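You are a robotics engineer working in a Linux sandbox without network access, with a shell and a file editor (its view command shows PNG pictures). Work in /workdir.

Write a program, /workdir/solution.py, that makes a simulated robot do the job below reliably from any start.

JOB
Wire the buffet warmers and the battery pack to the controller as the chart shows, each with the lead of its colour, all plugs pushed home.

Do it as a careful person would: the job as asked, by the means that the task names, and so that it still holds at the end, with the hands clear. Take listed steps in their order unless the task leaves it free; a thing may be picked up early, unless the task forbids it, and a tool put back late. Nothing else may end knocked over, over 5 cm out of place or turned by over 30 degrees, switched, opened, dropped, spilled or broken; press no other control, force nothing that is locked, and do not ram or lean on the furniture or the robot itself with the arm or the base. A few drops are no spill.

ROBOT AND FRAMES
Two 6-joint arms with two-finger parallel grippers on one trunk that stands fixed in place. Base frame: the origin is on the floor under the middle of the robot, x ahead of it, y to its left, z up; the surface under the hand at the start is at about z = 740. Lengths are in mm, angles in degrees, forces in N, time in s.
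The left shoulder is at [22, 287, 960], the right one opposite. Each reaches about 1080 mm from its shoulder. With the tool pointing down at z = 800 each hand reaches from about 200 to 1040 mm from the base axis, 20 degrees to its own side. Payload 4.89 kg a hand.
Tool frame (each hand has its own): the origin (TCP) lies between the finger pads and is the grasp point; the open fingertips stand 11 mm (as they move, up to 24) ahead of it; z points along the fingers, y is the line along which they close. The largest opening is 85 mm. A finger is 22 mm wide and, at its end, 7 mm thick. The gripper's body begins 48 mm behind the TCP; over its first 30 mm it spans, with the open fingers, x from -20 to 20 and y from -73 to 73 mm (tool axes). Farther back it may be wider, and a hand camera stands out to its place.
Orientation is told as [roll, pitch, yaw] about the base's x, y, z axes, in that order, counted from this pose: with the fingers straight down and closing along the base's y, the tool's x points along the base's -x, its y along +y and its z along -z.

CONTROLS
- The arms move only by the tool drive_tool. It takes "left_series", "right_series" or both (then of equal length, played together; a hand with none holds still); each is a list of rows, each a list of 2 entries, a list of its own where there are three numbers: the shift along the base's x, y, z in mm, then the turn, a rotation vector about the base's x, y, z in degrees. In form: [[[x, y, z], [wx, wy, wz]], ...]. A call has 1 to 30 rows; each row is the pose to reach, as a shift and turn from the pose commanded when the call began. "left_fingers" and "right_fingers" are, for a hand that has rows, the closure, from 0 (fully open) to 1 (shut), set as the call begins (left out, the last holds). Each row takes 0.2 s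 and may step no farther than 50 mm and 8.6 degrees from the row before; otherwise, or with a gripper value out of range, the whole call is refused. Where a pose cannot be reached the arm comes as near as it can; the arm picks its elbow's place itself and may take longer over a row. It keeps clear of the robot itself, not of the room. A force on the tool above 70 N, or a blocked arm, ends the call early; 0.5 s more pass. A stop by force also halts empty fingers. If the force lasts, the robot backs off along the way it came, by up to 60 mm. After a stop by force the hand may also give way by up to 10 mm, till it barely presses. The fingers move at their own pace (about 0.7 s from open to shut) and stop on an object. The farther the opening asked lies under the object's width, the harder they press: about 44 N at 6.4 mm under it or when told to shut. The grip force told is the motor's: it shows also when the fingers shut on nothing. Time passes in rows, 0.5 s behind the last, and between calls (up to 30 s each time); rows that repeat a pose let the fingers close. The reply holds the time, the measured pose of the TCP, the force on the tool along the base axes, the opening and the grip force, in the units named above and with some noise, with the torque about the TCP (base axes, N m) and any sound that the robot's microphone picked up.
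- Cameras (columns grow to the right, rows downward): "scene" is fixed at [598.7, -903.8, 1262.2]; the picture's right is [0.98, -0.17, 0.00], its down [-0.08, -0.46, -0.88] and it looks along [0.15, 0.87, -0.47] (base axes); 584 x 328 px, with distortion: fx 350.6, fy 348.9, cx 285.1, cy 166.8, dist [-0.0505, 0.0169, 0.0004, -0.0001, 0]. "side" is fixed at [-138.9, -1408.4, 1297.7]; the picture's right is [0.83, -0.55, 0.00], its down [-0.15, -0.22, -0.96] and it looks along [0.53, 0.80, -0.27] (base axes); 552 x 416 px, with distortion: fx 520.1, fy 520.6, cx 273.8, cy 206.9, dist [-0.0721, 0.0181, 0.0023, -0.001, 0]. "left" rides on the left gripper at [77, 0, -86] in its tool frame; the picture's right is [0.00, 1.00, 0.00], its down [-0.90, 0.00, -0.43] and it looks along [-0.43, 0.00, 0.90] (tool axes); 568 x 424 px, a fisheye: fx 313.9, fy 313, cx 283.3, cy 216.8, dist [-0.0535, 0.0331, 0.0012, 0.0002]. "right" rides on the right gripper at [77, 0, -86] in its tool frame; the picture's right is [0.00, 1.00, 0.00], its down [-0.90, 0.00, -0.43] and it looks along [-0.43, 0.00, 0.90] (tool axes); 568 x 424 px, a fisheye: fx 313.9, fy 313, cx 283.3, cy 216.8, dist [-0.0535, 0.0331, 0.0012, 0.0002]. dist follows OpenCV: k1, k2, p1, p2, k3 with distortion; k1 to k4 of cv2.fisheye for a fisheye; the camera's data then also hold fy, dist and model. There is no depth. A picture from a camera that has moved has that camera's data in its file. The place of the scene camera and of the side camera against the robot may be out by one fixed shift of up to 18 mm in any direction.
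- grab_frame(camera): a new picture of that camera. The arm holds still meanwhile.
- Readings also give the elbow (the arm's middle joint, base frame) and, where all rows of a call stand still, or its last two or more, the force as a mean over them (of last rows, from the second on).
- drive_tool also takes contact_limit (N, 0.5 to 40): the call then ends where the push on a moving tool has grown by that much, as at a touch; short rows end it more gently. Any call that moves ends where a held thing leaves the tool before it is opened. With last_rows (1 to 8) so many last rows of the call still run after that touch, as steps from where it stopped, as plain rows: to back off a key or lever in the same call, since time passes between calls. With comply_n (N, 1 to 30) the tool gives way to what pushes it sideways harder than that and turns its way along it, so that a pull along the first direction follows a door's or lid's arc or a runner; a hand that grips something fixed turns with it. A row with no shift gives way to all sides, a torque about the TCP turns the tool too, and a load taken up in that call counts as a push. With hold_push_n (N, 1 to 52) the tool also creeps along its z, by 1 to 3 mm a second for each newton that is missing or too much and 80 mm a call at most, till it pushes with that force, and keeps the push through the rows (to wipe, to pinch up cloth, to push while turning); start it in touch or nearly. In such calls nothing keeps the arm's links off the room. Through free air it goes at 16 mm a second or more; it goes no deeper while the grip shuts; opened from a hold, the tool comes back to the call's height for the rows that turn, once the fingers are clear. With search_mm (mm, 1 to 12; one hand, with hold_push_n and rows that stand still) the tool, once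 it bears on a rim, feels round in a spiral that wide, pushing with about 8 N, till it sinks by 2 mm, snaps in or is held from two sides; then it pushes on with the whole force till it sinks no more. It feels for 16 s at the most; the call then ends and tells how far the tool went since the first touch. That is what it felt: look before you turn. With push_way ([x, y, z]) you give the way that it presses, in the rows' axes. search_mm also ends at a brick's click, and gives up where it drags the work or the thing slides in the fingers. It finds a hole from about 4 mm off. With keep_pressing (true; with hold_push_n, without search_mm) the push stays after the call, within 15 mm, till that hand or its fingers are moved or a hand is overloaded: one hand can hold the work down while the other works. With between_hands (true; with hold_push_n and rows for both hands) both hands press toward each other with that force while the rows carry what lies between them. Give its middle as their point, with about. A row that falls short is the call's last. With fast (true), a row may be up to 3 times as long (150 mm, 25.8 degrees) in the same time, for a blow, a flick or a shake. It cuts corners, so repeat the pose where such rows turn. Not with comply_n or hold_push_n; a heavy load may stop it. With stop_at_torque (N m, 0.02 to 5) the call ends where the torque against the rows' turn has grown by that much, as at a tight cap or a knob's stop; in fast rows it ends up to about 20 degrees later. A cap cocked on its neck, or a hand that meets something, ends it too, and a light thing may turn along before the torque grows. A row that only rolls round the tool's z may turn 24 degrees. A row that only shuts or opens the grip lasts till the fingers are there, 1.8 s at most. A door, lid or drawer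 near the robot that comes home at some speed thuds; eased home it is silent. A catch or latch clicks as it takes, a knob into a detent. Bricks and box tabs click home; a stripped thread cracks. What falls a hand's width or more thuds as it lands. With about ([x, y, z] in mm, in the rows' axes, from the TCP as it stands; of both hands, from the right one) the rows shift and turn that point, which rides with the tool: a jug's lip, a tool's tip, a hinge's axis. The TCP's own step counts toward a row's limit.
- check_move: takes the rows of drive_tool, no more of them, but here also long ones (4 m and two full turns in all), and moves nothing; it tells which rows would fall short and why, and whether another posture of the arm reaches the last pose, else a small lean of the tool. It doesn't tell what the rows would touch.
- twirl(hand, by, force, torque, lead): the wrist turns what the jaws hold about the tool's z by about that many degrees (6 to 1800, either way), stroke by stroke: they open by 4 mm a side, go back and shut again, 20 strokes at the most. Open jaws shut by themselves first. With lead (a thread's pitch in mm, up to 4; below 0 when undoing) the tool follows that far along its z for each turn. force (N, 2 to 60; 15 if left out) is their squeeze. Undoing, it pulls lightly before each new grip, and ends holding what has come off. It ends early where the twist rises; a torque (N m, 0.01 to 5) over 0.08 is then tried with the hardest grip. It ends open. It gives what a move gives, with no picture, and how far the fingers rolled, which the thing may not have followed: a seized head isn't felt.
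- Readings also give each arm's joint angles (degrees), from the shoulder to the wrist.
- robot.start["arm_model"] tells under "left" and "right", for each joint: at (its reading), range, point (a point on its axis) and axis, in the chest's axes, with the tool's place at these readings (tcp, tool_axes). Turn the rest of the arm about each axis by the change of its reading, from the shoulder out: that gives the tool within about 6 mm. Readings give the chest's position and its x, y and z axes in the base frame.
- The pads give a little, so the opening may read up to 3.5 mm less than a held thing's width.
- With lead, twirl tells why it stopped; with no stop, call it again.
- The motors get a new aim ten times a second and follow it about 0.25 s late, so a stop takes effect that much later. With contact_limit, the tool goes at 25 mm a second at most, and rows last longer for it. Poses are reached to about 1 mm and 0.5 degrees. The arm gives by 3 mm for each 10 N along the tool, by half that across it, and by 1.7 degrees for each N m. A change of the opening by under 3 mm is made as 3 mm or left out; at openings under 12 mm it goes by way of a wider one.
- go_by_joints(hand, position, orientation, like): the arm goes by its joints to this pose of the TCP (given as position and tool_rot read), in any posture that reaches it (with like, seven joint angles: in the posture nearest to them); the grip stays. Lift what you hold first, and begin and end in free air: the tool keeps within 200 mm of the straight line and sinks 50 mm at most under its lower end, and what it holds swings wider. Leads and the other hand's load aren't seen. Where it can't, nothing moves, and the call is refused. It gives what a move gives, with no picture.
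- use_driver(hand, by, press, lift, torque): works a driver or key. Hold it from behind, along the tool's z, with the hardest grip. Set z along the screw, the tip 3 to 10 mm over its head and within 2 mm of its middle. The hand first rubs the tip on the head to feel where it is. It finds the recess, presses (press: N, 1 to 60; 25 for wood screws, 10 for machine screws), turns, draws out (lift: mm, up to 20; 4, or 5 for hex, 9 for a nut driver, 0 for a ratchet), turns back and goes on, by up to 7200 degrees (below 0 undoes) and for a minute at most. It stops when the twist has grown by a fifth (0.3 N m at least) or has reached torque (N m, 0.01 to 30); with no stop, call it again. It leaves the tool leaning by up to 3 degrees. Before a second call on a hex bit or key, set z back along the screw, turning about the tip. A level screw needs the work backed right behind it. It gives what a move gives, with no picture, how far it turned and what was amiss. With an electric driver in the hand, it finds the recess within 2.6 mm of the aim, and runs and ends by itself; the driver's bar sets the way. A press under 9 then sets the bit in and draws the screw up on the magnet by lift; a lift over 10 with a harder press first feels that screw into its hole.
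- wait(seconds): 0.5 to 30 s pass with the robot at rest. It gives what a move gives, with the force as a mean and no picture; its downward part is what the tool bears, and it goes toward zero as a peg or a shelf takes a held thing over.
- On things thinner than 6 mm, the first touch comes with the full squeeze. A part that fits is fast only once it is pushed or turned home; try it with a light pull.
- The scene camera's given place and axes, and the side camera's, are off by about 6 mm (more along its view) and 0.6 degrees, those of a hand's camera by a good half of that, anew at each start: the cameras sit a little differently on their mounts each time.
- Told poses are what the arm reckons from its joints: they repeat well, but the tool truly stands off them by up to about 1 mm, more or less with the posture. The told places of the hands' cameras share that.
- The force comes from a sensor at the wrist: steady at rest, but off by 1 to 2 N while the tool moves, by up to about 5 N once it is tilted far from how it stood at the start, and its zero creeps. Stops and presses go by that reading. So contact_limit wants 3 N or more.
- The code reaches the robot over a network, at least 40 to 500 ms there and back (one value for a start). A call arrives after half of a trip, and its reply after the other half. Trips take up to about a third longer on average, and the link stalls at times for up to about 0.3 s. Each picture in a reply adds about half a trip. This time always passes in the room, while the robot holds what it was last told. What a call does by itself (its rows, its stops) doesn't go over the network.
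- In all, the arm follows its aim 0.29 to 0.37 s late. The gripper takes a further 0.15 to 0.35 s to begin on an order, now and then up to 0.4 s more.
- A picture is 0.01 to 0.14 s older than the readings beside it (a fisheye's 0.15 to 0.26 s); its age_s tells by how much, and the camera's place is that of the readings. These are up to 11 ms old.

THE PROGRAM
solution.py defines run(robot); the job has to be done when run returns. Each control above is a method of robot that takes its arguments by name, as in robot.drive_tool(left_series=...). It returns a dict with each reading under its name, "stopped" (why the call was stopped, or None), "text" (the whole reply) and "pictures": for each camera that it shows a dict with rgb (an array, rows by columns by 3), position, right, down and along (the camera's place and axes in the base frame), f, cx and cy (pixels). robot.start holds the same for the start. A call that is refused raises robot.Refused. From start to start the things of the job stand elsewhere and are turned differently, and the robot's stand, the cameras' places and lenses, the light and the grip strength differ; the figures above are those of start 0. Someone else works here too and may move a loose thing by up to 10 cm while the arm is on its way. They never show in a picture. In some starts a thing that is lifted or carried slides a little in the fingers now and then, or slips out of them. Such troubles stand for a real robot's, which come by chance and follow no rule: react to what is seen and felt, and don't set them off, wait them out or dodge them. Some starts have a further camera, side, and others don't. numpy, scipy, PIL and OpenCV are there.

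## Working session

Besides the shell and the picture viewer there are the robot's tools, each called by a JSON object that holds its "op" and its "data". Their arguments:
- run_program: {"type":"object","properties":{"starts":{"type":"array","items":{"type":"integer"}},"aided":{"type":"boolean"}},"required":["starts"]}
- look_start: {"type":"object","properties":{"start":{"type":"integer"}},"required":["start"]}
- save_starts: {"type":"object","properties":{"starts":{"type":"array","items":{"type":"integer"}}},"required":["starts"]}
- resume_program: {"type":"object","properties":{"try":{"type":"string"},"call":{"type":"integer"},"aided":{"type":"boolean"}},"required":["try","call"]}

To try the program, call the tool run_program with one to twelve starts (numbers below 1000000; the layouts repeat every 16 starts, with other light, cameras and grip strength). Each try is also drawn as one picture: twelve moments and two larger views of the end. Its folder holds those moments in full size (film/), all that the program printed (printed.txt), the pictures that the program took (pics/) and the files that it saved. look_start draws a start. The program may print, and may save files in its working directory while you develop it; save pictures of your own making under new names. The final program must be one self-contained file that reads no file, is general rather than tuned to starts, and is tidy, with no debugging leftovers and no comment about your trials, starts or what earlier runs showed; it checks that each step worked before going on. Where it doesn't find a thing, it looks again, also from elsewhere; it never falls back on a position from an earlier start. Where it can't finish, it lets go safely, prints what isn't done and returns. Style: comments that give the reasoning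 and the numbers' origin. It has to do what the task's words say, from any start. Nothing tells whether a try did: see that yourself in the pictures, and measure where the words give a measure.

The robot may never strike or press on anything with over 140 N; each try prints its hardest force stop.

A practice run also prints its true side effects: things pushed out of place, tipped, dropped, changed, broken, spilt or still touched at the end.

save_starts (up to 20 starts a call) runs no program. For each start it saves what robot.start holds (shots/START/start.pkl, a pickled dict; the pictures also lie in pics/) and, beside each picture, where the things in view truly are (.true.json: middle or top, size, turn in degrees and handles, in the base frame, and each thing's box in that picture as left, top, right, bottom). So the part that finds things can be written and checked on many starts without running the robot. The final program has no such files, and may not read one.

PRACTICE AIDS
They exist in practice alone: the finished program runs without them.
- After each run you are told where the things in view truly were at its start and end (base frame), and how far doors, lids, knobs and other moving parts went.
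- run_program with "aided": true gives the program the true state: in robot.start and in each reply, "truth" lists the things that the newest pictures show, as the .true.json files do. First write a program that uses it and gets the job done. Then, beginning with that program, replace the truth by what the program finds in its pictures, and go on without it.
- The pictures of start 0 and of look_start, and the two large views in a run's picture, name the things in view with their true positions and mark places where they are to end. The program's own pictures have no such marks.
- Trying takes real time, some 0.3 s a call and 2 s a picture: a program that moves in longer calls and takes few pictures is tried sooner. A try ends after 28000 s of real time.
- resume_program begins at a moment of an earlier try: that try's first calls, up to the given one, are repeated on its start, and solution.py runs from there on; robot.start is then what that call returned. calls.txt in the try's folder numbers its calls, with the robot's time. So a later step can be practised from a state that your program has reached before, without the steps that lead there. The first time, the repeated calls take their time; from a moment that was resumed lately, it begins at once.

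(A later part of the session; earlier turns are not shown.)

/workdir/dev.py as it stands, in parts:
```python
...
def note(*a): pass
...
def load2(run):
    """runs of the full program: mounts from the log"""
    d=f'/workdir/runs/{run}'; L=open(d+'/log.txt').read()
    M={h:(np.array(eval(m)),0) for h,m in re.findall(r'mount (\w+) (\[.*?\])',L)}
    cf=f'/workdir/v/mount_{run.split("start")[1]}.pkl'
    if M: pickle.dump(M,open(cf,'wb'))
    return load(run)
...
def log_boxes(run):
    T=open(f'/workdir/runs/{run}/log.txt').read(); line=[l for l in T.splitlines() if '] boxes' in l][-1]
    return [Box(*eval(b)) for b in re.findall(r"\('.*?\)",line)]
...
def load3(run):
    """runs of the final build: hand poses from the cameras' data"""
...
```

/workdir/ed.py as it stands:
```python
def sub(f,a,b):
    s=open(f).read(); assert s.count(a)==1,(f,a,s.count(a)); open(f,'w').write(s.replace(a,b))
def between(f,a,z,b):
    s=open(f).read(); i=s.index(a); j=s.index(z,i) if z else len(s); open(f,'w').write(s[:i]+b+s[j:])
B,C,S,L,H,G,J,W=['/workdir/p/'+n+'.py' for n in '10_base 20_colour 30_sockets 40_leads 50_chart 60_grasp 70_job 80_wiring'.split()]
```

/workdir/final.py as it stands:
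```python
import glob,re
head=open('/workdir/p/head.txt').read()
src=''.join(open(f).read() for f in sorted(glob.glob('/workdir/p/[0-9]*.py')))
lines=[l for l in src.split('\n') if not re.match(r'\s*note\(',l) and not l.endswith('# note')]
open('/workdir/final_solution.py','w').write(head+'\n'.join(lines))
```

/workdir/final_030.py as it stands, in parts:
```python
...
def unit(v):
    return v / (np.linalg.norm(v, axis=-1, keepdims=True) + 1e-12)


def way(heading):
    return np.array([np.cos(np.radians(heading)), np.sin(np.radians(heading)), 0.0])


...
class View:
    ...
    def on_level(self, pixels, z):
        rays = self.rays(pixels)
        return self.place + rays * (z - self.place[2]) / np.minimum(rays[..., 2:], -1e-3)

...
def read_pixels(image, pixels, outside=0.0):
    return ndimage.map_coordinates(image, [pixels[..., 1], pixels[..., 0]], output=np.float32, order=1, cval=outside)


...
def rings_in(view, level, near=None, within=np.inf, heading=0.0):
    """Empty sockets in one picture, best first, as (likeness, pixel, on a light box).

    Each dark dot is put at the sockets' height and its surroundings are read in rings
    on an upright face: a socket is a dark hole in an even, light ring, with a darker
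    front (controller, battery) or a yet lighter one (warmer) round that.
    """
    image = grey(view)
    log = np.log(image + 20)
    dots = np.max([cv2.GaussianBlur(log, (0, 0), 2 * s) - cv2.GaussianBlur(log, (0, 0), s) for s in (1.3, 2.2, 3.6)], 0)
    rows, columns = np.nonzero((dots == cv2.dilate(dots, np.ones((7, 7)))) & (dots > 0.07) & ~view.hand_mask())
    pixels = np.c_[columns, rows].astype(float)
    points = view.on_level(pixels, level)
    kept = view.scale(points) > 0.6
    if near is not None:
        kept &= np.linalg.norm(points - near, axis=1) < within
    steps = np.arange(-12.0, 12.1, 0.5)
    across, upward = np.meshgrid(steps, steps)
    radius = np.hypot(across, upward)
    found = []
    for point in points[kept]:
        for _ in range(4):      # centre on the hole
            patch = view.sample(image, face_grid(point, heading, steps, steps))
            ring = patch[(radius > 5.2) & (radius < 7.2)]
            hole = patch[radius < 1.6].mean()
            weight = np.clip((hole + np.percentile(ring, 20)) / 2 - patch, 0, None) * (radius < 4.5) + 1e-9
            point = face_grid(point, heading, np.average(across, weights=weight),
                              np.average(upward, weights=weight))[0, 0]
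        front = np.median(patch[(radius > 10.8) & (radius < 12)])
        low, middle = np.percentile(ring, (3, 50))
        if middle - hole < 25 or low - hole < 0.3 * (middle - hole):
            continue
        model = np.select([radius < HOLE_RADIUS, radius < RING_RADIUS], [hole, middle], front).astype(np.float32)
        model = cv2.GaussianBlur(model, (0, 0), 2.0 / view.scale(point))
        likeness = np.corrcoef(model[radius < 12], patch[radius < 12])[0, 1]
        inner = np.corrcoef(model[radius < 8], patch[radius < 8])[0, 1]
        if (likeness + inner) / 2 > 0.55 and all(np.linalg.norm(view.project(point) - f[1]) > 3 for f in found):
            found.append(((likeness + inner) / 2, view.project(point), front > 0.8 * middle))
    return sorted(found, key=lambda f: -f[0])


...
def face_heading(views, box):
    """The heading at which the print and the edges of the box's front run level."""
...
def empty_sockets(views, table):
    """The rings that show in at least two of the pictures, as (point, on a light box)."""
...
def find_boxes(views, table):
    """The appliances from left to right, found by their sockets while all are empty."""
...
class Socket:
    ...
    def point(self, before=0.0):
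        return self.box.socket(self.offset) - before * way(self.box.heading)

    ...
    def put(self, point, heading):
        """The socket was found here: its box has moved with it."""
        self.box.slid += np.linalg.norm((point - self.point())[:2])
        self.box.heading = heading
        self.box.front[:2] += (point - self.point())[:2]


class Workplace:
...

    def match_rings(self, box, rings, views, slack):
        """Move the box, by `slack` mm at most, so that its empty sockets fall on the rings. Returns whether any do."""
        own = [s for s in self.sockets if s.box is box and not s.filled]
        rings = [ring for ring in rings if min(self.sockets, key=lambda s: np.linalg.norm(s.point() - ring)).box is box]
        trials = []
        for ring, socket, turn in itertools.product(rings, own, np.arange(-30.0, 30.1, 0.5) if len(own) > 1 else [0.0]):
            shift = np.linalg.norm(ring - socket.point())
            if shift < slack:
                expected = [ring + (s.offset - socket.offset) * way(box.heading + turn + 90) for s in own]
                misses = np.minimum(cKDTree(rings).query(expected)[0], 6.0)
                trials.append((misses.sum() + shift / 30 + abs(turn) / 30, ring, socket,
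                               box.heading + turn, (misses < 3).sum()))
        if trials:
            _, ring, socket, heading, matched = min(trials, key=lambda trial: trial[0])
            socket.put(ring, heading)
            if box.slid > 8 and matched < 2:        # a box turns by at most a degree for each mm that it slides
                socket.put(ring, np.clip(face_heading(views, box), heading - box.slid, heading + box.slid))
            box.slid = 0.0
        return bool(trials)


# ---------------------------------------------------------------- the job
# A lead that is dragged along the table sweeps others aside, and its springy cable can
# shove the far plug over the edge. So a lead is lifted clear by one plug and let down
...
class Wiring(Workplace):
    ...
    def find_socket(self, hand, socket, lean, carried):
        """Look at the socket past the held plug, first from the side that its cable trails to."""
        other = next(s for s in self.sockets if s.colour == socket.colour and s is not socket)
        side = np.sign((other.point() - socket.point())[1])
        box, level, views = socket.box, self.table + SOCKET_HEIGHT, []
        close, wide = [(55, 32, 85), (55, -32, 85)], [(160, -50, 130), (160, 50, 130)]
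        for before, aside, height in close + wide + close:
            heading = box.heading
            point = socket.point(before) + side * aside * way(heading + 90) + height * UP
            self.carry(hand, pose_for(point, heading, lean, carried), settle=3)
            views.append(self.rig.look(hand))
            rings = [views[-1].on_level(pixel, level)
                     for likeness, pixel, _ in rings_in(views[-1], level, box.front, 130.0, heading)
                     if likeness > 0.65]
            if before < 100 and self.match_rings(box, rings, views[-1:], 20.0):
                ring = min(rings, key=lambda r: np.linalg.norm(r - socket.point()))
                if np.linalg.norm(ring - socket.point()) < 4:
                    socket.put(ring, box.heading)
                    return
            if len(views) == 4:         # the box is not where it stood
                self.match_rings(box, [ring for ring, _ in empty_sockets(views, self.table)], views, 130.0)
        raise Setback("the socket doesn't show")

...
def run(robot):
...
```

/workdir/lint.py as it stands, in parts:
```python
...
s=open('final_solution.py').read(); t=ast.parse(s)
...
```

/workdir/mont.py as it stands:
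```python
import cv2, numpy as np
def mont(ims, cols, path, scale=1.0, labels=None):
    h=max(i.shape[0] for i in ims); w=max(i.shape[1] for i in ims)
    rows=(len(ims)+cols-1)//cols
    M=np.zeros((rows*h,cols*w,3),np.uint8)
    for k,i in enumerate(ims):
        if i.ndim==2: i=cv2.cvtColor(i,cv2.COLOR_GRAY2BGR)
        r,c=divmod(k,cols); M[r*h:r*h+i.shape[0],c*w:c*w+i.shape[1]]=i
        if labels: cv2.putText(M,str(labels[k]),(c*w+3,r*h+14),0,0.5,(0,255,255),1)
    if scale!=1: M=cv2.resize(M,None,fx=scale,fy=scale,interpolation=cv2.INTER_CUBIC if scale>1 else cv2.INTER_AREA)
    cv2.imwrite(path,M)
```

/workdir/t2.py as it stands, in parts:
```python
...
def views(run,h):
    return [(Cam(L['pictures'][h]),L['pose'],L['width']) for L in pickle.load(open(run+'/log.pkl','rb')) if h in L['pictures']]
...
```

```bash
cd /workdir && python - <<'EOF'
from ed import *
sub(S,'''        front = np.median(patch[(radius > 10.8) & (radius < 12)])
        low, middle = np.percentile(ring, (3, 50))
        if middle - hole < 25 or low - hole < 0.3 * (middle - hole):
            continue
''','''        low, middle = np.percentile(ring, (3, 50))
        if middle - hole < 25 or low - hole < max(0.15 * (middle - hole), 7.5):
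            continue
        if np.median(patch[outside]) < 0.5 * middle or low > 2.5 * hole + 8:
            # A plug or cable may cast its shadow over part of a ring, so the light is evened out spoke by
            # spoke. That needs a dark front or a very dark hole, or edges and print would pass for rings.
            patch = hole + (patch - hole) * (middle - hole) / (np.maximum(read_pixels(patch, spokes), low) - hole)
        elif low - hole < 0.3 * (middle - hole):
            continue
        front = np.median(patch[outside])
''')
sub(S,'''    radius = np.hypot(across, upward)
    found = []
''','''    radius = np.hypot(across, upward)
    outside = (radius > 10.8) & (radius < 12)
    spokes = 2 * (6.0 * unit(np.dstack([across, upward])) + 12)     # the ring's middle in each direction, as a cell
    found = []
''')
sub(S,"a socket is a dark hole in an even, light ring, with a darker\n    front (controller, battery) or a yet lighter one (warmer) round that.","a socket is a dark hole in a light ring, with a darker front\n    (controller, battery) or a yet lighter one (warmer) round that.")
between(J,'    def match_rings',None,'''    def match_rings(self, box, rings, views, slack):
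        """Move the box, by `slack` mm at most, so that its empty sockets fall on the rings. Returns how many do."""
        own = [s for s in self.sockets if s.box is box and not s.filled]
        rings = [ring for ring in rings if min(self.sockets, key=lambda s: np.linalg.norm(s.point() - ring)).box is box]
        trials = []
        for ring, socket, turn in itertools.product(rings, own, np.arange(-30.0, 30.1, 0.5) if len(own) > 1 else [0.0]):
            shift = np.linalg.norm(ring - socket.point())
            if shift < slack:
                expected = [ring + (s.offset - socket.offset) * way(box.heading + turn + 90) for s in own]
                misses = np.minimum(cKDTree(rings).query(expected)[0], 6.0)
                trials.append((misses.sum() + shift / 30 + abs(turn) / 30, ring, socket,
                               box.heading + turn, (misses < 3).sum()))
        if not trials:
            return 0
        _, ring, socket, heading, matched = min(trials, key=lambda trial: trial[0])
        note('ring', ring - socket.point(), box.heading, heading, matched, len(own))
        socket.put(ring, heading)
        if box.slid > 8 and matched < 2:        # a box turns by at most a degree for each mm that it slides
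            socket.put(ring, np.clip(face_heading(views, box), heading - box.slid, heading + box.slid))
            note('face', box.heading)
        box.slid = 0.0
        return matched
''')
sub(W,'''            if before < 100 and self.match_rings(box, rings, views[-1:], 20.0):
                ring = min(rings, key=lambda r: np.linalg.norm(r - socket.point()))
                if np.linalg.norm(ring - socket.point()) < 4:
                    socket.put(ring, box.heading)
                    return
''','''            if before < 100 and (matched := self.match_rings(box, rings, views[-1:], 20.0)):
                ring = min(rings, key=lambda r: np.linalg.norm(r - socket.point()))
                if np.linalg.norm(ring - socket.point()) < 4:
                    socket.put(ring, box.heading)
                    return
                if matched > 1 and len(views) > 5:      # the other ports of its row tell where it is
                    return
''')
EOF
python final.py && python lint.py; cat lint.py | head -12
cat > t36.py <<'EOF'
from dev import *
import importlib.util
spec=importlib.util.spec_from_file_location('old','final_030.py'); O=importlib.util.module_from_spec(spec); spec.loader.exec_module(O)
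from multiprocessing import Pool
def work(run):
    V,calls,rig=load3(run) if run.startswith('030') else load2(run)
    B=find_boxes(V[:14],740); B0=O.find_boxes(V[:14],740)
    same=len(B)==len(B0) and [a.kind for a in B]==[a.kind for a in B0]
    out=f"{run} {same} {len(B)} {max(np.linalg.norm(a.front-b.front) for a,b in zip(B,B0)):.2f} end: new {[np.round(p).tolist() for p,_ in empty_sockets(V[-6:],740)]} old {[np.round(p).tolist() for p,_ in O.empty_sockets(V[-6:],740)]}"
    if run=='030_start148':
        for k in (40,41,44,45,148,149):
            v=V[k]; v.opening=14
            out+=f"\n {k} {[(round(float(l),2),np.round(v.on_level(p,782.3)[:2],1).tolist()) for l,p,_ in rings_in(v,782.3,B[2].front,130.,B[2].heading)]}"
    return out
runs=sorted(os.path.basename(d) for d in glob.glob('runs/0*') if os.path.basename(d)[:3] in ('026','029'))+['030_start148','030_start151']
with Pool(2) as P: print('\n'.join(P.map(work,runs,1)))
EOF
OMP_NUM_THREADS=1 python t36.py
```

```text
undefined set() long 0
import ast,re,sys
s=open('final_solution.py').read(); t=ast.parse(s)
from collections import Counter
use=Counter([n.id for n in ast.walk(t) if isinstance(n,ast.Name) and isinstance(n.ctx,ast.Load)]+[n.attr for n in ast.walk(t) if isinstance(n,ast.Attribute) and isinstance(n.ctx,ast.Load)])
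for n in ast.walk(t):
    if isinstance(n,(ast.FunctionDef,ast.ClassDef)) and not use[n.name] and n.name[:2]!='__': print('unused def',n.name)
    if isinstance(n,ast.alias) and not use[n.asname or n.name]: print('unused import',n.name)
    if isinstance(n,ast.Attribute) and isinstance(n.ctx,ast.Store) and not use[n.attr]: print('unused attr',n.attr)
    if isinstance(n,ast.Name) and isinstance(n.ctx,ast.Store) and not use[n.id] and n.id!='_': print('unused',n.id)
    if isinstance(n,ast.FunctionDef):
        ld={m.id for m in ast.walk(n) if isinstance(m,ast.Name) and isinstance(m.ctx,ast.Load)}
        for x in {m.id for m in ast.walk(n) if isinstance(m,ast.Name) and isinstance(m.ctx,ast.Store)}|{a.arg for a in n.args.args}:
026_start101 True 6 0.00 end: new [] old []
026_start103 True 6 0.00 end: new [] old []
026_start104 True 6 0.00 end: new [] old []
026_start109 True 6 0.00 end: new [[826.0, -229.0, 781.0], [846.0, -67.0, 781.0]] old [[826.0, -229.0, 781.0], [846.0, -67.0, 781.0]]
026_start113 True 6 0.00 end: new [] old []
026_start114 True 6 0.33 end: new [] old []
026_start123 True 6 0.00 end: new [] old []
026_start127 True 6 0.00 end: new [] old []
029_start125 True 6 0.00 end: new [] old []
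029_start128 True 6 0.00 end: new [] old []
029_start130 True 6 0.00 end: new [] old []
029_start131 True 6 0.00 end: new [] old []
029_start134 True 6 0.00 end: new [] old []
029_start137 True 6 0.00 end: new [] old []
029_start138 True 6 0.00 end: new [] old []
029_start139 True 6 0.00 end: new [] old []
029_start140 True 6 0.00 end: new [] old []
029_start142 True 6 0.00 end: new [] old []
030_start148 True 6 0.00 end: new [[824.0, -20.0, 782.0], [839.0, 69.0, 783.0]] old []
 40 [(0.97, [813.0, 24.9]), (0.97, [815.9, 69.8]), (0.92, [818.6, 114.8]), (0.8, [809.9, -20.1])]
 41 [(0.95, [815.6, 69.7]), (0.94, [818.3, 114.4]), (0.89, [809.7, -20.0]), (0.81, [812.9, 24.9])]
 44 [(0.97, [815.5, 69.7]), (0.97, [812.7, 24.9]), (0.9, [818.2, 114.6]), (0.76, [809.4, -20.1])]
 45 [(0.98, [815.9, 69.7]), (0.94, [818.5, 114.5]), (0.87, [810.0, -20.2])]
 148 [(0.92, [840.2, 68.6]), (0.89, [825.0, -20.2])]
 149 [(0.92, [840.6, 68.7]), (0.9, [825.3, -20.2])]
030_start151 True 6 0.00 end: new [] old []
```

```bash
cd /workdir && cp final_solution.py solution.py && python -c "import solution" && diff final_030.py solution.py | grep -c '^[<>]'; df -h /workdir | tail -1
```

```text
37
/dev/vda        252G  3.8G   78G   5% /
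```

{"op": "run_program", "data": {"starts": [148,161,162,163,164,165,166,169,170,171,172,173]}}

```text
start 148: the program ran to its end; ended at 1049 s after 400 calls; force stops 0; side effects: none; picture: runs/032_start148/film.png
truly, at the start (base frame, mm): red lead middle [637.0, -368.0, 743.0]; red plug middle [653.0, -224.0, 747.0], turned 69.0 degrees; red plug middle [694.0, -235.0, 747.0], turned 100.0 degrees; blue lead middle [645.0, 359.0, 743.0]; blue plug middle [651.0, 213.0, 747.0], turned 88.0 degrees; blue plug middle [692.0, 221.0, 747.0], turned 92.0 degrees; yellow lead middle [752.0, 212.0, 743.0]; yellow plug middle [734.0, 46.0, 747.0], turned 79.0 degrees; yellow plug middle [776.0, 47.0, 747.0], turned 119.0 degrees; green lead middle [648.0, -24.0, 743.0]; green plug middle [626.0, 92.0, 747.0], turned 147.0 degrees; green plug middle [668.0, 93.0, 747.0], turned 116.0 degrees; white lead middle [753.0, -335.0, 743.0]; white plug middle [738.0, -172.0, 747.0], turned 101.0 degrees; white plug middle [780.0, -167.0, 747.0], turned 95.0 degrees; battery pack middle [862.0, -450.0, 791.0], turned -87.0 degrees
truly, at the end (base frame, mm): red lead middle [724.0, 236.0, 770.0]; red plug middle [836.0, 385.0, 782.0], turned -174.0 degrees; red plug middle [827.0, 71.0, 782.0], turned 83.0 degrees; blue lead middle [703.0, 178.0, 756.0]; blue plug middle [836.0, 238.0, 782.0], turned 142.0 degrees; blue plug middle [832.0, 116.0, 782.0], turned -180.0 degrees; yellow lead middle [693.0, -156.0, 763.0]; yellow plug middle [835.0, -324.0, 782.0], turned 119.0 degrees; yellow plug middle [821.0, 26.0, 782.0], turned -176.0 degrees; green lead middle [705.0, -91.0, 767.0]; green plug middle [816.0, -18.0, 782.0], turned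 -65.0 degrees; green plug middle [807.0, -187.0, 782.0], turned 62.0 degrees; white lead middle [709.0, -251.0, 758.0]; white plug middle [795.0, -454.0, 782.0], turned 91.0 degrees; white plug middle [810.0, -63.0, 782.0], turned -9.0 degrees; battery pack middle [870.0, -450.0, 791.0], turned -87.0 degrees
red lead: the hand was held up on its way

start 161: the program ran to its end; ended at 911 s after 357 calls; force stops 0; side effects: none; picture: runs/032_start161/film.png
truly, at the start (base frame, mm): red lead middle [636.0, -410.0, 743.0]; red plug middle [649.0, -265.0, 747.0], turned 70.0 degrees; red plug middle [690.0, -275.0, 747.0], turned 101.0 degrees; blue lead middle [647.0, 325.0, 743.0]; blue plug middle [642.0, 180.0, 747.0], turned 81.0 degrees; blue plug middle [683.0, 184.0, 747.0], turned 92.0 degrees; yellow lead middle [726.0, 120.0, 743.0]; yellow plug middle [713.0, -47.0, 747.0], turned 82.0 degrees; yellow plug middle [755.0, -45.0, 747.0], turned 121.0 degrees; green lead middle [678.0, -76.0, 745.0]; green plug middle [699.0, 25.0, 747.0], turned 164.0 degrees; green plug middle [741.0, 24.0, 747.0], turned -118.0 degrees; white lead middle [776.0, -323.0, 743.0]; white plug middle [740.0, -173.0, 747.0], turned 151.0 degrees; white plug middle [777.0, -153.0, 747.0], turned 107.0 degrees; syrup warmer middle [910.0, -228.0, 781.0], turned -90.0 degrees
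truly, at the end (base frame, mm): red lead middle [706.0, 147.0, 776.0]; red plug middle [794.0, 334.0, 782.0], turned -54.0 degrees; red plug middle [835.0, 28.0, 782.0], turned 122.0 degrees; blue lead middle [693.0, 112.0, 756.0]; blue plug middle [808.0, 184.0, 782.0], turned -143.0 degrees; blue plug middle [836.0, 73.0, 782.0], turned -149.0 degrees; yellow lead middle [699.0, -202.0, 762.0]; yellow plug middle [836.0, -375.0, 782.0], turned -127.0 degrees; yellow plug middle [835.0, -18.0, 782.0], turned 92.0 degrees; green lead middle [736.0, -126.0, 764.0]; green plug middle [835.0, -62.0, 782.0], turned -44.0 degrees; green plug middle [835.0, -228.0, 782.0], turned -48.0 degrees; white lead middle [713.0, -305.0, 758.0]; white plug middle [833.0, -499.0, 782.0], turned 42.0 degrees; white plug middle [836.0, -107.0, 782.0], turned -150.0 degrees

start 162: the program ran to its end; ended at 1070 s after 412 calls; force stops 0; side effects: none; picture: runs/032_start162/film.png
truly, at the start (base frame, mm): red lead middle [748.0, -345.0, 743.0]; red plug middle [702.0, -215.0, 747.0], turned 155.0 degrees; red plug middle [740.0, -198.0, 747.0], turned 112.0 degrees; blue lead middle [623.0, 350.0, 735.0]; blue plug middle [669.0, 214.0, 747.0], turned -119.0 degrees; blue plug middle [707.0, 233.0, 747.0], turned -145.0 degrees; yellow lead middle [769.0, 190.0, 742.0]; yellow plug middle [770.0, 20.0, 747.0], turned 160.0 degrees; yellow plug middle [807.0, 39.0, 747.0], turned 123.0 degrees; green lead middle [731.0, 20.0, 747.0]; green plug middle [773.0, 127.0, 747.0], turned -124.0 degrees; green plug middle [811.0, 108.0, 747.0], turned -119.0 degrees; white lead middle [818.0, -290.0, 743.0]; white plug middle [807.0, -133.0, 747.0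], turned 118.0 degrees; white plug middle [848.0, -122.0, 747.0], turned 84.0 degrees
truly, at the end (base frame, mm): red lead middle [743.0, 257.0, 765.0]; red plug middle [885.0, 125.0, 782.0], turned 33.0 degrees; red plug middle [833.0, 422.0, 782.0], turned -170.0 degrees; blue lead middle [754.0, 223.0, 757.0]; blue plug middle [884.0, 288.0, 782.0], turned -174.0 degrees; blue plug middle [886.0, 170.0, 782.0], turned -152.0 degrees; yellow lead middle [743.0, -98.0, 774.0]; yellow plug middle [838.0, -279.0, 782.0], turned -164.0 degrees; yellow plug middle [886.0, 80.0, 782.0], turned 58.0 degrees; green lead middle [781.0, -43.0, 778.0]; green plug middle [885.0, -128.0, 782.0], turned -91.0 degrees; green plug middle [886.0, 34.0, 782.0], turned -101.0 degrees; white lead middle [724.0, -193.0, 767.0]; white plug middle [822.0, -398.0, 782.0], turned -145.0 degrees; white plug middle [886.0, -10.0, 782.0], turned 70.0 degrees

start 163: the program ran to its end; ended at 1106 s after 429 calls; force stops 0; side effects: none; picture: runs/032_start163/film.png
truly, at the start (base frame, mm): red lead middle [721.0, -372.0, 743.0]; red plug middle [658.0, -242.0, 747.0], turned 101.0 degrees; red plug middle [698.0, -229.0, 747.0], turned 132.0 degrees; blue lead middle [655.0, 337.0, 743.0]; blue plug middle [628.0, 194.0, 747.0], turned 1.0 degrees; blue plug middle [670.0, 192.0, 747.0], turned 78.0 degrees; yellow lead middle [730.0, 311.0, 743.0]; yellow plug middle [732.0, 143.0, 747.0], turned 99.0 degrees; yellow plug middle [773.0, 150.0, 747.0], turned 166.0 degrees; green lead middle [619.0, -139.0, 743.0]; green plug middle [623.0, -21.0, 747.0], turned 161.0 degrees; green plug middle [664.0, -30.0, 747.0], turned 75.0 degrees; white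 lead middle [651.0, -134.0, 745.0]; white plug middle [707.0, 21.0, 747.0], turned -179.0 degrees; white plug middle [745.0, 4.0, 747.0], turned 62.0 degrees
truly, at the end (base frame, mm): red lead middle [723.0, 226.0, 763.0]; red plug middle [807.0, 379.0, 782.0], turned -85.0 degrees; red plug middle [829.0, 82.0, 782.0], turned -87.0 degrees; blue lead middle [691.0, 149.0, 758.0]; blue plug middle [807.0, 223.0, 782.0], turned 38.0 degrees; blue plug middle [832.0, 126.0, 782.0], turned -134.0 degrees; yellow lead middle [702.0, -156.0, 761.0]; yellow plug middle [824.0, 36.0, 782.0], turned 20.0 degrees; yellow plug middle [836.0, -325.0, 782.0], turned -122.0 degrees; green lead middle [703.0, -88.0, 760.0]; green plug middle [820.0, -8.0, 782.0], turned 2.0 degrees; green plug middle [796.0, -184.0, 782.0], turned 0.0 degrees; white lead middle [696.0, -253.0, 756.0]; white plug middle [816.0, -53.0, 782.0], turned -4.0 degrees; white plug middle [835.0, -450.0, 782.0], turned -1.0 degrees

start 164: the program ran to its end; ended at 777 s after 333 calls; force stops 0; side effects: none; picture: runs/032_start164/film.png
truly, at the start (base frame, mm): red lead middle [637.0, -368.0, 743.0]; red plug middle [653.0, -224.0, 747.0], turned 69.0 degrees; red plug middle [694.0, -235.0, 747.0], turned 100.0 degrees; blue lead middle [645.0, 359.0, 743.0]; blue plug middle [651.0, 213.0, 747.0], turned 88.0 degrees; blue plug middle [692.0, 221.0, 747.0], turned 92.0 degrees; yellow lead middle [752.0, 212.0, 743.0]; yellow plug middle [734.0, 46.0, 747.0], turned 79.0 degrees; yellow plug middle [776.0, 47.0, 747.0], turned 119.0 degrees; green lead middle [648.0, -24.0, 743.0]; green plug middle [626.0, 92.0, 747.0], turned 147.0 degrees; green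 plug middle [668.0, 93.0, 747.0], turned 116.0 degrees; white lead middle [753.0, -335.0, 743.0]; white plug middle [738.0, -173.0, 747.0], turned 101.0 degrees; white plug middle [780.0, -167.0, 747.0], turned 95.0 degrees; syrup warmer middle [881.0, -187.0, 781.0], turned -89.0 degrees
truly, at the end (base frame, mm): red lead middle [723.0, 236.0, 765.0]; red plug middle [802.0, 75.0, 782.0], turned 7.0 degrees; red plug middle [834.0, 385.0, 782.0], turned 15.0 degrees; blue lead middle [683.0, 188.0, 769.0]; blue plug middle [806.0, 119.0, 782.0], turned 169.0 degrees; blue plug middle [836.0, 238.0, 782.0], turned 60.0 degrees; yellow lead middle [680.0, -149.0, 757.0]; yellow plug middle [835.0, -325.0, 782.0], turned -95.0 degrees; yellow plug middle [796.0, 30.0, 782.0], turned 163.0 degrees; green lead middle [693.0, -103.0, 761.0]; green plug middle [792.0, -15.0, 782.0], turned -19.0 degrees; green plug middle [806.0, -188.0, 781.0], turned 9.0 degrees; white lead middle [667.0, -258.0, 758.0]; white plug middle [789.0, -454.0, 782.0], turned 36.0 degrees; white plug middle [788.0, -60.0, 782.0], turned -141.0 degrees; battery pack middle [864.0, -450.0, 791.0], turned -87.0 degrees

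start 165: the program ran to its end; ended at 971 s after 398 calls; force stops 0; side effects: none; picture: runs/032_start165/film.png
truly, at the start (base frame, mm): red lead middle [737.0, -380.0, 743.0]; red plug middle [657.0, -260.0, 747.0], turned 95.0 degrees; red plug middle [695.0, -242.0, 747.0], turned 136.0 degrees; blue lead middle [621.0, 316.0, 743.0]; blue plug middle [645.0, 172.0, 747.0], turned -135.0 degrees; blue plug middle [684.0, 185.0, 747.0], turned -72.0 degrees; yellow lead middle [717.0, 116.0, 743.0]; yellow plug middle [744.0, -49.0, 747.0], turned -59.0 degrees; yellow plug middle [785.0, -37.0, 747.0], turned -74.0 degrees; green lead middle [656.0, -189.0, 743.0]; green plug middle [651.0, -91.0, 747.0], turned 127.0 degrees; green plug middle [691.0, -104.0, 747.0], turned -39.0 degrees; white lead middle [828.0, -245.0, 787.0]; white plug middle [775.0, -118.0, 747.0], turned 6.0 degrees; white plug middle [815.0, -106.0, 747.0], turned 138.0 degrees; syrup warmer middle [866.0, -231.0, 781.0], turned -97.0 degrees
truly, at the end (base frame, mm): red lead middle [698.0, 159.0, 771.0]; red plug middle [792.0, 327.0, 782.0], turned -87.0 degrees; red plug middle [834.0, 25.0, 782.0], turned 65.0 degrees; blue lead middle [693.0, 129.0, 756.0]; blue plug middle [836.0, 70.0, 782.0], turned 164.0 degrees; blue plug middle [827.0, 180.0, 782.0], turned -170.0 degrees; yellow lead middle [693.0, -189.0, 758.0]; yellow plug middle [834.0, -21.0, 781.0], turned -89.0 degrees; yellow plug middle [812.0, -371.0, 782.0], turned -123.0 degrees; green lead middle [718.0, -144.0, 762.0]; green plug middle [836.0, -65.0, 782.0], turned 90.0 degrees; green plug middle [791.0, -222.0, 782.0], turned 168.0 degrees; white lead middle [703.0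, -302.0, 753.0]; white plug middle [836.0, -110.0, 782.0], turned 90.0 degrees; white plug middle [800.0, -505.0, 782.0], turned 77.0 degrees; battery pack middle [874.0, -521.0, 791.0], turned -102.0 degrees

start 166: the program ran to its end; ended at 969 s after 382 calls; force stops 0; side effects: none; picture: runs/032_start166/film.png
truly, at the start (base frame, mm): red lead middle [733.0, -449.0, 743.0]; red plug middle [682.0, -314.0, 747.0], turned 36.0 degrees; red plug middle [726.0, -304.0, 747.0], turned 72.0 degrees; blue lead middle [765.0, 205.0, 743.0]; blue plug middle [702.0, 74.0, 747.0], turned 68.0 degrees; blue plug middle [740.0, 63.0, 747.0], turned -104.0 degrees; yellow lead middle [744.0, 59.0, 743.0]; yellow plug middle [758.0, -107.0, 747.0], turned -171.0 degrees; yellow plug middle [799.0, -99.0, 747.0], turned 129.0 degrees; green lead middle [700.0, -225.0, 743.0]; green plug middle [664.0, -123.0, 747.0], turned 53.0 degrees; green plug middle [706.0, -122.0, 747.0], turned -26.0 degrees; white lead middle [760.0, -418.0, 744.0]; white plug middle [809.0, -259.0, 747.0], turned -36.0 degrees; white plug middle [848.0, -274.0, 747.0], turned 56.0 degrees; egg warmer middle [938.0, -426.0, 781.0], turned -86.0 degrees
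truly, at the end (base frame, mm): red lead middle [774.0, 123.0, 771.0]; red plug middle [886.0, -25.0, 782.0], turned 90.0 degrees; red plug middle [855.0, 287.0, 782.0], turned 9.0 degrees; blue lead middle [743.0, 58.0, 764.0]; blue plug middle [861.0, 126.0, 782.0], turned -86.0 degrees; blue plug middle [886.0, 20.0, 782.0], turned -122.0 degrees; yellow lead middle [742.0, -265.0, 758.0]; yellow plug middle [884.0, -70.0, 782.0], turned 77.0 degrees; yellow plug middle [864.0, -431.0, 781.0], turned 7.0 degrees; green lead middle [784.0, -203.0, 758.0]; green plug middle [885.0, -115.0, 782.0], turned 2.0 degrees; green plug middle [886.0, -278.0, 782.0], turned 9.0 degrees; white lead middle [779.0, -355.0, 764.0]; white plug middle [884.0, -549.0, 781.0], turned 4.0 degrees; white plug middle [886.0, -160.0, 782.0], turned 67.0 degrees
yellow lead: the fingers met something on their way down
yellow lead: the fingers met something on their way down

start 169: the program ran to its end; ended at 970 s after 386 calls; force stops 0; side effects: none; picture: runs/032_start169/film.png
truly, at the start (base frame, mm): red lead middle [606.0, -317.0, 743.0]; red plug middle [620.0, -173.0, 747.0], turned 20.0 degrees; red plug middle [661.0, -183.0, 747.0], turned 52.0 degrees; blue lead middle [698.0, 327.0, 743.0]; blue plug middle [641.0, 193.0, 747.0], turned 62.0 degrees; blue plug middle [682.0, 183.0, 747.0], turned 67.0 degrees; yellow lead middle [794.0, 207.0, 743.0]; yellow plug middle [764.0, 43.0, 747.0], turned 75.0 degrees; yellow plug middle [806.0, 40.0, 747.0], turned 115.0 degrees; green lead middle [596.0, -121.0, 743.0]; green plug middle [636.0, -10.0, 747.0], turned -119.0 degrees; green plug middle [672.0, -31.0, 747.0], turned -25.0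 degrees; white lead middle [758.0, -287.0, 743.0]; white plug middle [736.0, -128.0, 747.0], turned 114.0 degrees; white plug middle [777.0, -118.0, 747.0], turned 99.0 degrees
truly, at the end (base frame, mm): red lead middle [734.0, 217.0, 761.0]; red plug middle [836.0, 75.0, 782.0], turned -90.0 degrees; red plug middle [835.0, 385.0, 782.0], turned -53.0 degrees; blue lead middle [702.0, 189.0, 761.0]; blue plug middle [836.0, 238.0, 782.0], turned -179.0 degrees; blue plug middle [836.0, 120.0, 782.0], turned 136.0 degrees; yellow lead middle [673.0, -122.0, 754.0]; yellow plug middle [797.0, -300.0, 782.0], turned -179.0 degrees; yellow plug middle [834.0, 30.0, 782.0], turned -175.0 degrees; green lead middle [723.0, -90.0, 774.0]; green plug middle [820.0, -170.0, 782.0], turned 60.0 degrees; green plug middle [835.0, -15.0, 782.0], turned 91.0 degrees; white lead middle [729.0, -243.0, 773.0]; white plug middle [836.0, -60.0, 782.0], turned -130.0 degrees; white plug middle [809.0, -439.0, 782.0], turned 82.0 degrees

start 170: the program ran to its end; ended at 806 s after 331 calls; force stops 0; side effects: none; picture: runs/032_start170/film.png
truly, at the start (base frame, mm): red lead middle [647.0, -379.0, 743.0]; red plug middle [654.0, -234.0, 747.0], turned 73.0 degrees; red plug middle [695.0, -242.0, 747.0], turned 104.0 degrees; blue lead middle [623.0, 292.0, 743.0]; blue plug middle [650.0, 149.0, 747.0], turned 102.0 degrees; blue plug middle [690.0, 163.0, 747.0], turned 102.0 degrees; yellow lead middle [754.0, 245.0, 743.0]; yellow plug middle [738.0, 79.0, 747.0], turned 80.0 degrees; yellow plug middle [780.0, 80.0, 747.0], turned 120.0 degrees; green lead middle [594.0, -79.0, 742.0]; green plug middle [648.0, 26.0, 747.0],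 turned -66.0 degrees; green plug middle [681.0, 1.0, 747.0], turned -23.0 degrees; white lead middle [738.0, -237.0, 743.0]; white plug middle [707.0, -72.0, 747.0], turned 124.0 degrees; white plug middle [749.0, -70.0, 747.0], turned 104.0 degrees
truly, at the end (base frame, mm): red lead middle [697.0, 221.0, 770.0]; red plug middle [815.0, 384.0, 782.0], turned -95.0 degrees; red plug middle [814.0, 76.0, 782.0], turned 81.0 degrees; blue lead middle [685.0, 180.0, 756.0]; blue plug middle [814.0, 242.0, 782.0], turned -123.0 degrees; blue plug middle [816.0, 121.0, 782.0], turned -118.0 degrees; yellow lead middle [696.0, -166.0, 779.0]; yellow plug middle [836.0, -325.0, 782.0], turned 140.0 degrees; yellow plug middle [812.0, 31.0, 782.0], turned 87.0 degrees; green lead middle [696.0, -97.0, 760.0]; green plug middle [809.0, -14.0, 782.0], turned 11.0 degrees; green plug middle [796.0, -185.0, 782.0], turned -16.0 degrees; white lead middle [680.0, -219.0, 765.0]; white plug middle [808.0, -59.0, 782.0], turned -89.0 degrees; white plug middle [779.0, -438.0, 782.0], turned 176.0 degrees; battery pack middle [854.0, -441.0, 791.0], turned -92.0 degrees

start 171: the program ran to its end; ended at 995 s after 373 calls; force stops 0; side effects: none; picture: runs/032_start171/film.png
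truly, at the start (base frame, mm): red lead middle [639.0, -483.0, 741.0]; red plug middle [668.0, -341.0, 747.0], turned -32.0 degrees; red plug middle [707.0, -355.0, 747.0], turned -17.0 degrees; blue lead middle [745.0, 291.0, 743.0]; blue plug middle [696.0, 156.0, 747.0], turned -83.0 degrees; blue plug middle [738.0, 145.0, 747.0], turned -100.0 degrees; yellow lead middle [758.0, 36.0, 743.0]; yellow plug middle [760.0, -131.0, 747.0], turned 83.0 degrees; yellow plug middle [801.0, -125.0, 747.0], turned 118.0 degrees; green lead middle [747.0, -41.0, 746.0]; green plug middle [752.0, 74.0, 747.0], turned -82.0 degrees; green plug middle [794.0, 69.0, 747.0], turned -90.0 degrees; white lead middle [801.0, -420.0, 743.0]; white plug middle [778.0, -259.0, 747.0], turned 105.0 degrees; white plug middle [819.0, -251.0, 747.0], turned 98.0 degrees
truly, at the end (base frame, mm): red lead middle [770.0, 124.0, 770.0]; red plug middle [885.0, 285.0, 782.0], turned -129.0 degrees; red plug middle [885.0, -24.0, 782.0], turned 40.0 degrees; blue lead middle [744.0, 76.0, 762.0]; blue plug middle [885.0, 20.0, 782.0], turned -174.0 degrees; blue plug middle [885.0, 138.0, 782.0], turned 155.0 degrees; yellow lead middle [751.0, -249.0, 766.0]; yellow plug middle [886.0, -70.0, 782.0], turned 140.0 degrees; yellow plug middle [886.0, -425.0, 782.0], turned 90.0 degrees; green lead middle [761.0, -185.0, 763.0]; green plug middle [885.0, -115.0, 782.0], turned 17.0 degrees; green plug middle [847.0, -281.0, 782.0], turned -49.0 degrees; white lead middle [741.0, -339.0, 770.0]; white plug middle [886.0, -160.0, 782.0], turned -29.0 degrees; white plug middle [848.0, -546.0, 782.0], turned 133.0 degrees
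yellow lead: the jaws closed on 7.7 mm

start 172: the program ran to its end; ended at 797 s after 327 calls; force stops 0; side effects: none; picture: runs/032_start172/film.png
truly, at the start (base frame, mm): red lead middle [678.0, -453.0, 743.0]; red plug middle [633.0, -315.0, 747.0], turned 94.0 degrees; red plug middle [674.0, -308.0, 747.0], turned 126.0 degrees; blue lead middle [710.0, 312.0, 743.0]; blue plug middle [703.0, 167.0, 747.0], turned 83.0 degrees; blue plug middle [745.0, 171.0, 747.0], turned 87.0 degrees; yellow lead middle [781.0, 248.0, 743.0]; yellow plug middle [779.0, 81.0, 747.0], turned 86.0 degrees; yellow plug middle [820.0, 85.0, 747.0], turned 146.0 degrees; green lead middle [718.0, -155.0, 743.0]; green plug middle [700.0, -40.0, 747.0], turned 108.0 degrees; green plug middle [742.0, -38.0, 747.0], turned 97.0 degrees; white lead middle [738.0, -352.0, 743.0]; white plug middle [753.0, -184.0, 747.0], turned -126.0 degrees; white plug middle [788.0, -208.0, 747.0], turned 26.0 degrees; egg warmer middle [871.0, -429.0, 781.0], turned -95.0 degrees
truly, at the end (base frame, mm): red lead middle [700.0, 100.0, 774.0]; red plug middle [790.0, 269.0, 782.0], turned -88.0 degrees; red plug middle [836.0, -25.0, 782.0], turned -173.0 degrees; blue lead middle [696.0, 85.0, 757.0]; blue plug middle [836.0, 20.0, 782.0], turned 165.0 degrees; blue plug middle [836.0, 137.0, 782.0], turned -109.0 degrees; yellow lead middle [686.0, -248.0, 778.0]; yellow plug middle [796.0, -423.0, 782.0], turned -118.0 degrees; yellow plug middle [836.0, -70.0, 782.0], turned 76.0 degrees; green lead middle [734.0, -193.0, 769.0]; green plug middle [835.0, -278.0, 782.0], turned 77.0 degrees; green plug middle [836.0, -115.0, 782.0], turned 91.0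 degrees; white lead middle [681.0, -348.0, 765.0]; white plug middle [835.0, -161.0, 782.0], turned -138.0 degrees; white plug middle [794.0, -547.0, 782.0], turned 34.0 degrees; battery pack middle [868.0, -559.0, 791.0], turned -99.0 degrees

start 173: the program ran to its end; ended at 850 s after 347 calls; force stops 0; side effects: none; picture: runs/032_start173/film.png
truly, at the start (base frame, mm): red lead middle [575.0, -396.0, 734.0]; red plug middle [645.0, -270.0, 748.0], turned -127.0 degrees; red plug middle [678.0, -296.0, 747.0], turned -52.0 degrees; blue lead middle [682.0, 360.0, 744.0]; blue plug middle [666.0, 216.0, 747.0], turned -105.0 degrees; blue plug middle [696.0, 217.0, 751.0], turned 24.0 degrees; yellow lead middle [713.0, 218.0, 743.0]; yellow plug middle [765.0, 59.0, 747.0], turned 84.0 degrees; yellow plug middle [803.0, 76.0, 747.0], turned 126.0 degrees; green lead middle [591.0, -102.0, 742.0]; green plug middle [619.0, 12.0, 747.0], turned -112.0 degrees; green plug middle [657.0, -5.0, 747.0], turned -22.0 degrees; white lead middle [666.0, -211.0, 743.0]; white plug middle [720.0, -52.0, 747.0], turned 84.0 degrees; white plug middle [758.0, -71.0, 747.0], turned 72.0 degrees; egg warmer middle [842.0, -361.0, 781.0], turned -92.0 degrees
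truly, at the end (base frame, mm): red lead middle [701.0, 171.0, 766.0]; red plug middle [802.0, 334.0, 782.0], turned -93.0 degrees; red plug middle [835.0, 26.0, 782.0], turned 37.0 degrees; blue lead middle [703.0, 127.0, 758.0]; blue plug middle [835.0, 188.0, 782.0], turned 157.0 degrees; blue plug middle [836.0, 70.0, 782.0], turned 125.0 degrees; yellow lead middle [705.0, -227.0, 770.0]; yellow plug middle [768.0, -358.0, 782.0], turned 88.0 degrees; yellow plug middle [835.0, -20.0, 783.0], turned 174.0 degrees; green lead middle [724.0, -149.0, 768.0]; green plug middle [813.0, -230.0, 782.0], turned -85.0 degrees; green plug middle [836.0, -65.0, 782.0], turned -86.0 degrees; white lead middle [706.0, -301.0, 758.0]; white plug middle [771.0, -502.0, 782.0], turned 62.0 degrees; white plug middle [836.0, -110.0, 782.0], turned 89.0 degrees; battery pack middle [846.0, -496.0, 791.0], turned -85.0 degrees
```

View /workdir/runs/032_start173/film.png

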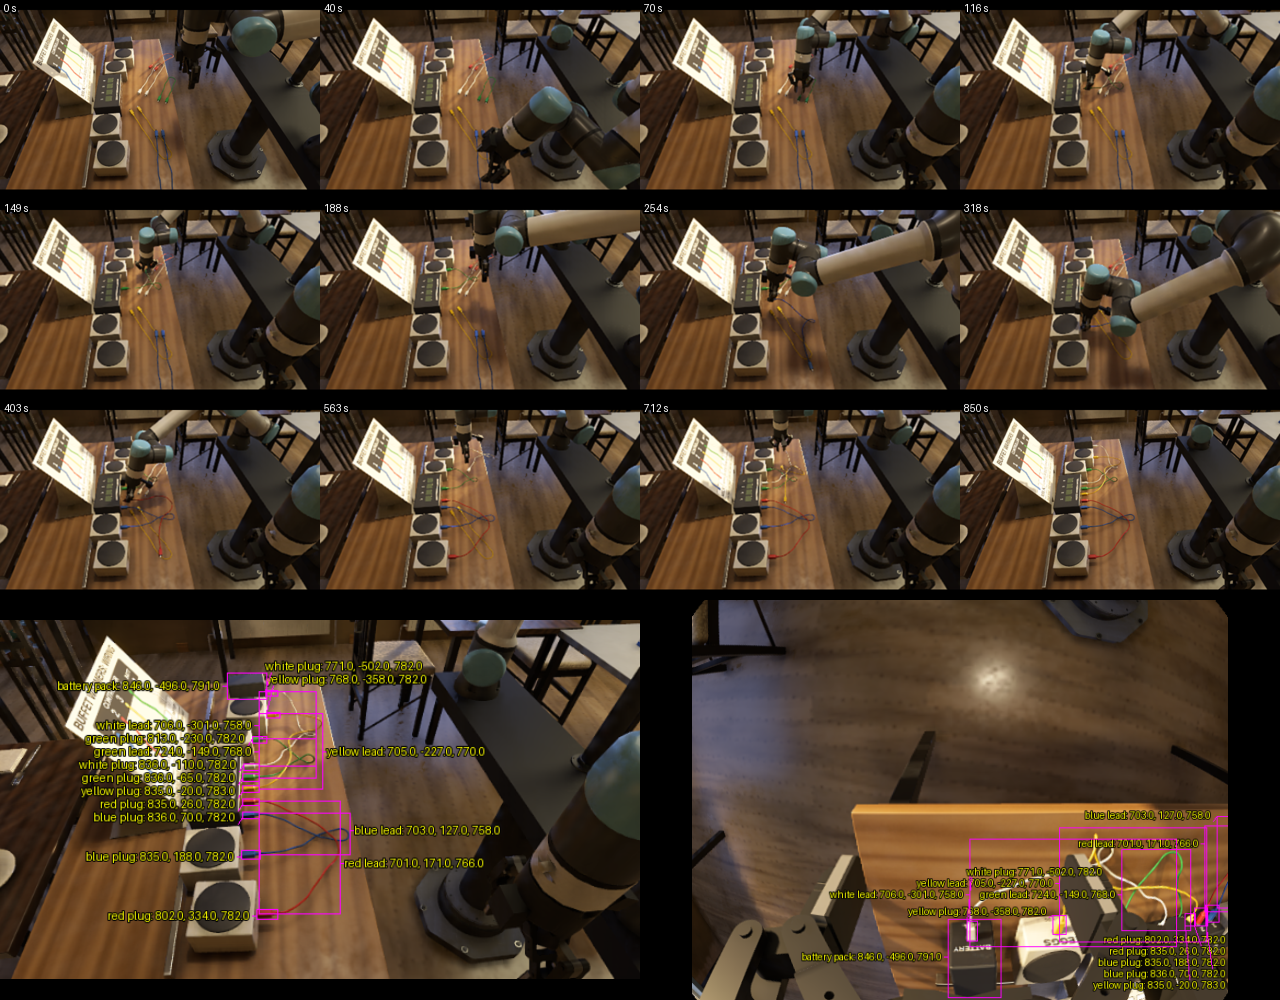

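```bash
cd /workdir && cmp solution.py runs/032_start173/solution.py && echo same && grep -nE "note\(|truth|open\(|pickle|imwrite|start [0-9]|run [0-9]|TODO|debug" solution.py; cat > t37.py <<'EOF'
from dev import *
seen={}
for d in sorted(glob.glob('runs/02[2469]_*')):
    run=os.path.basename(d)
    try: B=log_boxes(run)
    except Exception: continue
    rail=max(b.front[0] for b in B); seen[int(run.split('start')[1])%16]=[int(rail)]+[int(round(rail-b.front[0])) for b in B]
for k in sorted(seen): print(k,seen[k])
EOF
python t37.py
```

```text
same
0 [899, 44, 0, 0, 41, 42, 64]
1 [850, 43, 29, 34, 0, 0, 24]
2 [899, 54, 0, 1, 1, 50, 64]
3 [849, 28, 29, 29, 40, 0, 1]
4 [850, 0, 0, 40, 29, 0, 48]
5 [848, 43, 16, 0, 44, 27, 36]
6 [900, 29, 24, 0, 0, 22, 1]
7 [899, 44, 0, 41, 0, 24, 68]
8 [849, 16, 28, 24, 15, 27, 0]
9 [849, 0, 0, 0, 15, 51, 29]
10 [848, 19, 21, 24, 39, 0, 68]
11 [900, 1, 1, 1, 38, 0, 36]
12 [849, 45, 0, 0, 1, 40, 42]
13 [849, 33, 0, 0, 22, 67, 63]
14 [899, 36, 0, 0, 0, 32, 54]
15 [899, 45, 33, 0, 32, 35, 23]
```

```bash
cd /workdir && python - <<'EOF'
import glob,re
for f in sorted(glob.glob('runs/02[2469]_*/log.txt')):
    tot={}
    for m in re.finditer(r'PUSHED (\w+) plug in the (\w+) (\w+) (\w+) \[([-\d.]+)',open(f).read()):
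        k=m[2] if m[2]!='warmer' else m[1]; tot[k]=tot.get(k,0)+max(float(m[5]),0)
    big={k:round(v) for k,v in tot.items() if v>45}
    if big: print(f.split('/')[1],big)
EOF
```

```text
022_start55 {'controller': 65}
024_start88 {'controller': 50}
024_start98 {'battery': 62}
026_start101 {'red': 53}
026_start103 {'controller': 82}
029_start130 {'battery': 66}
```

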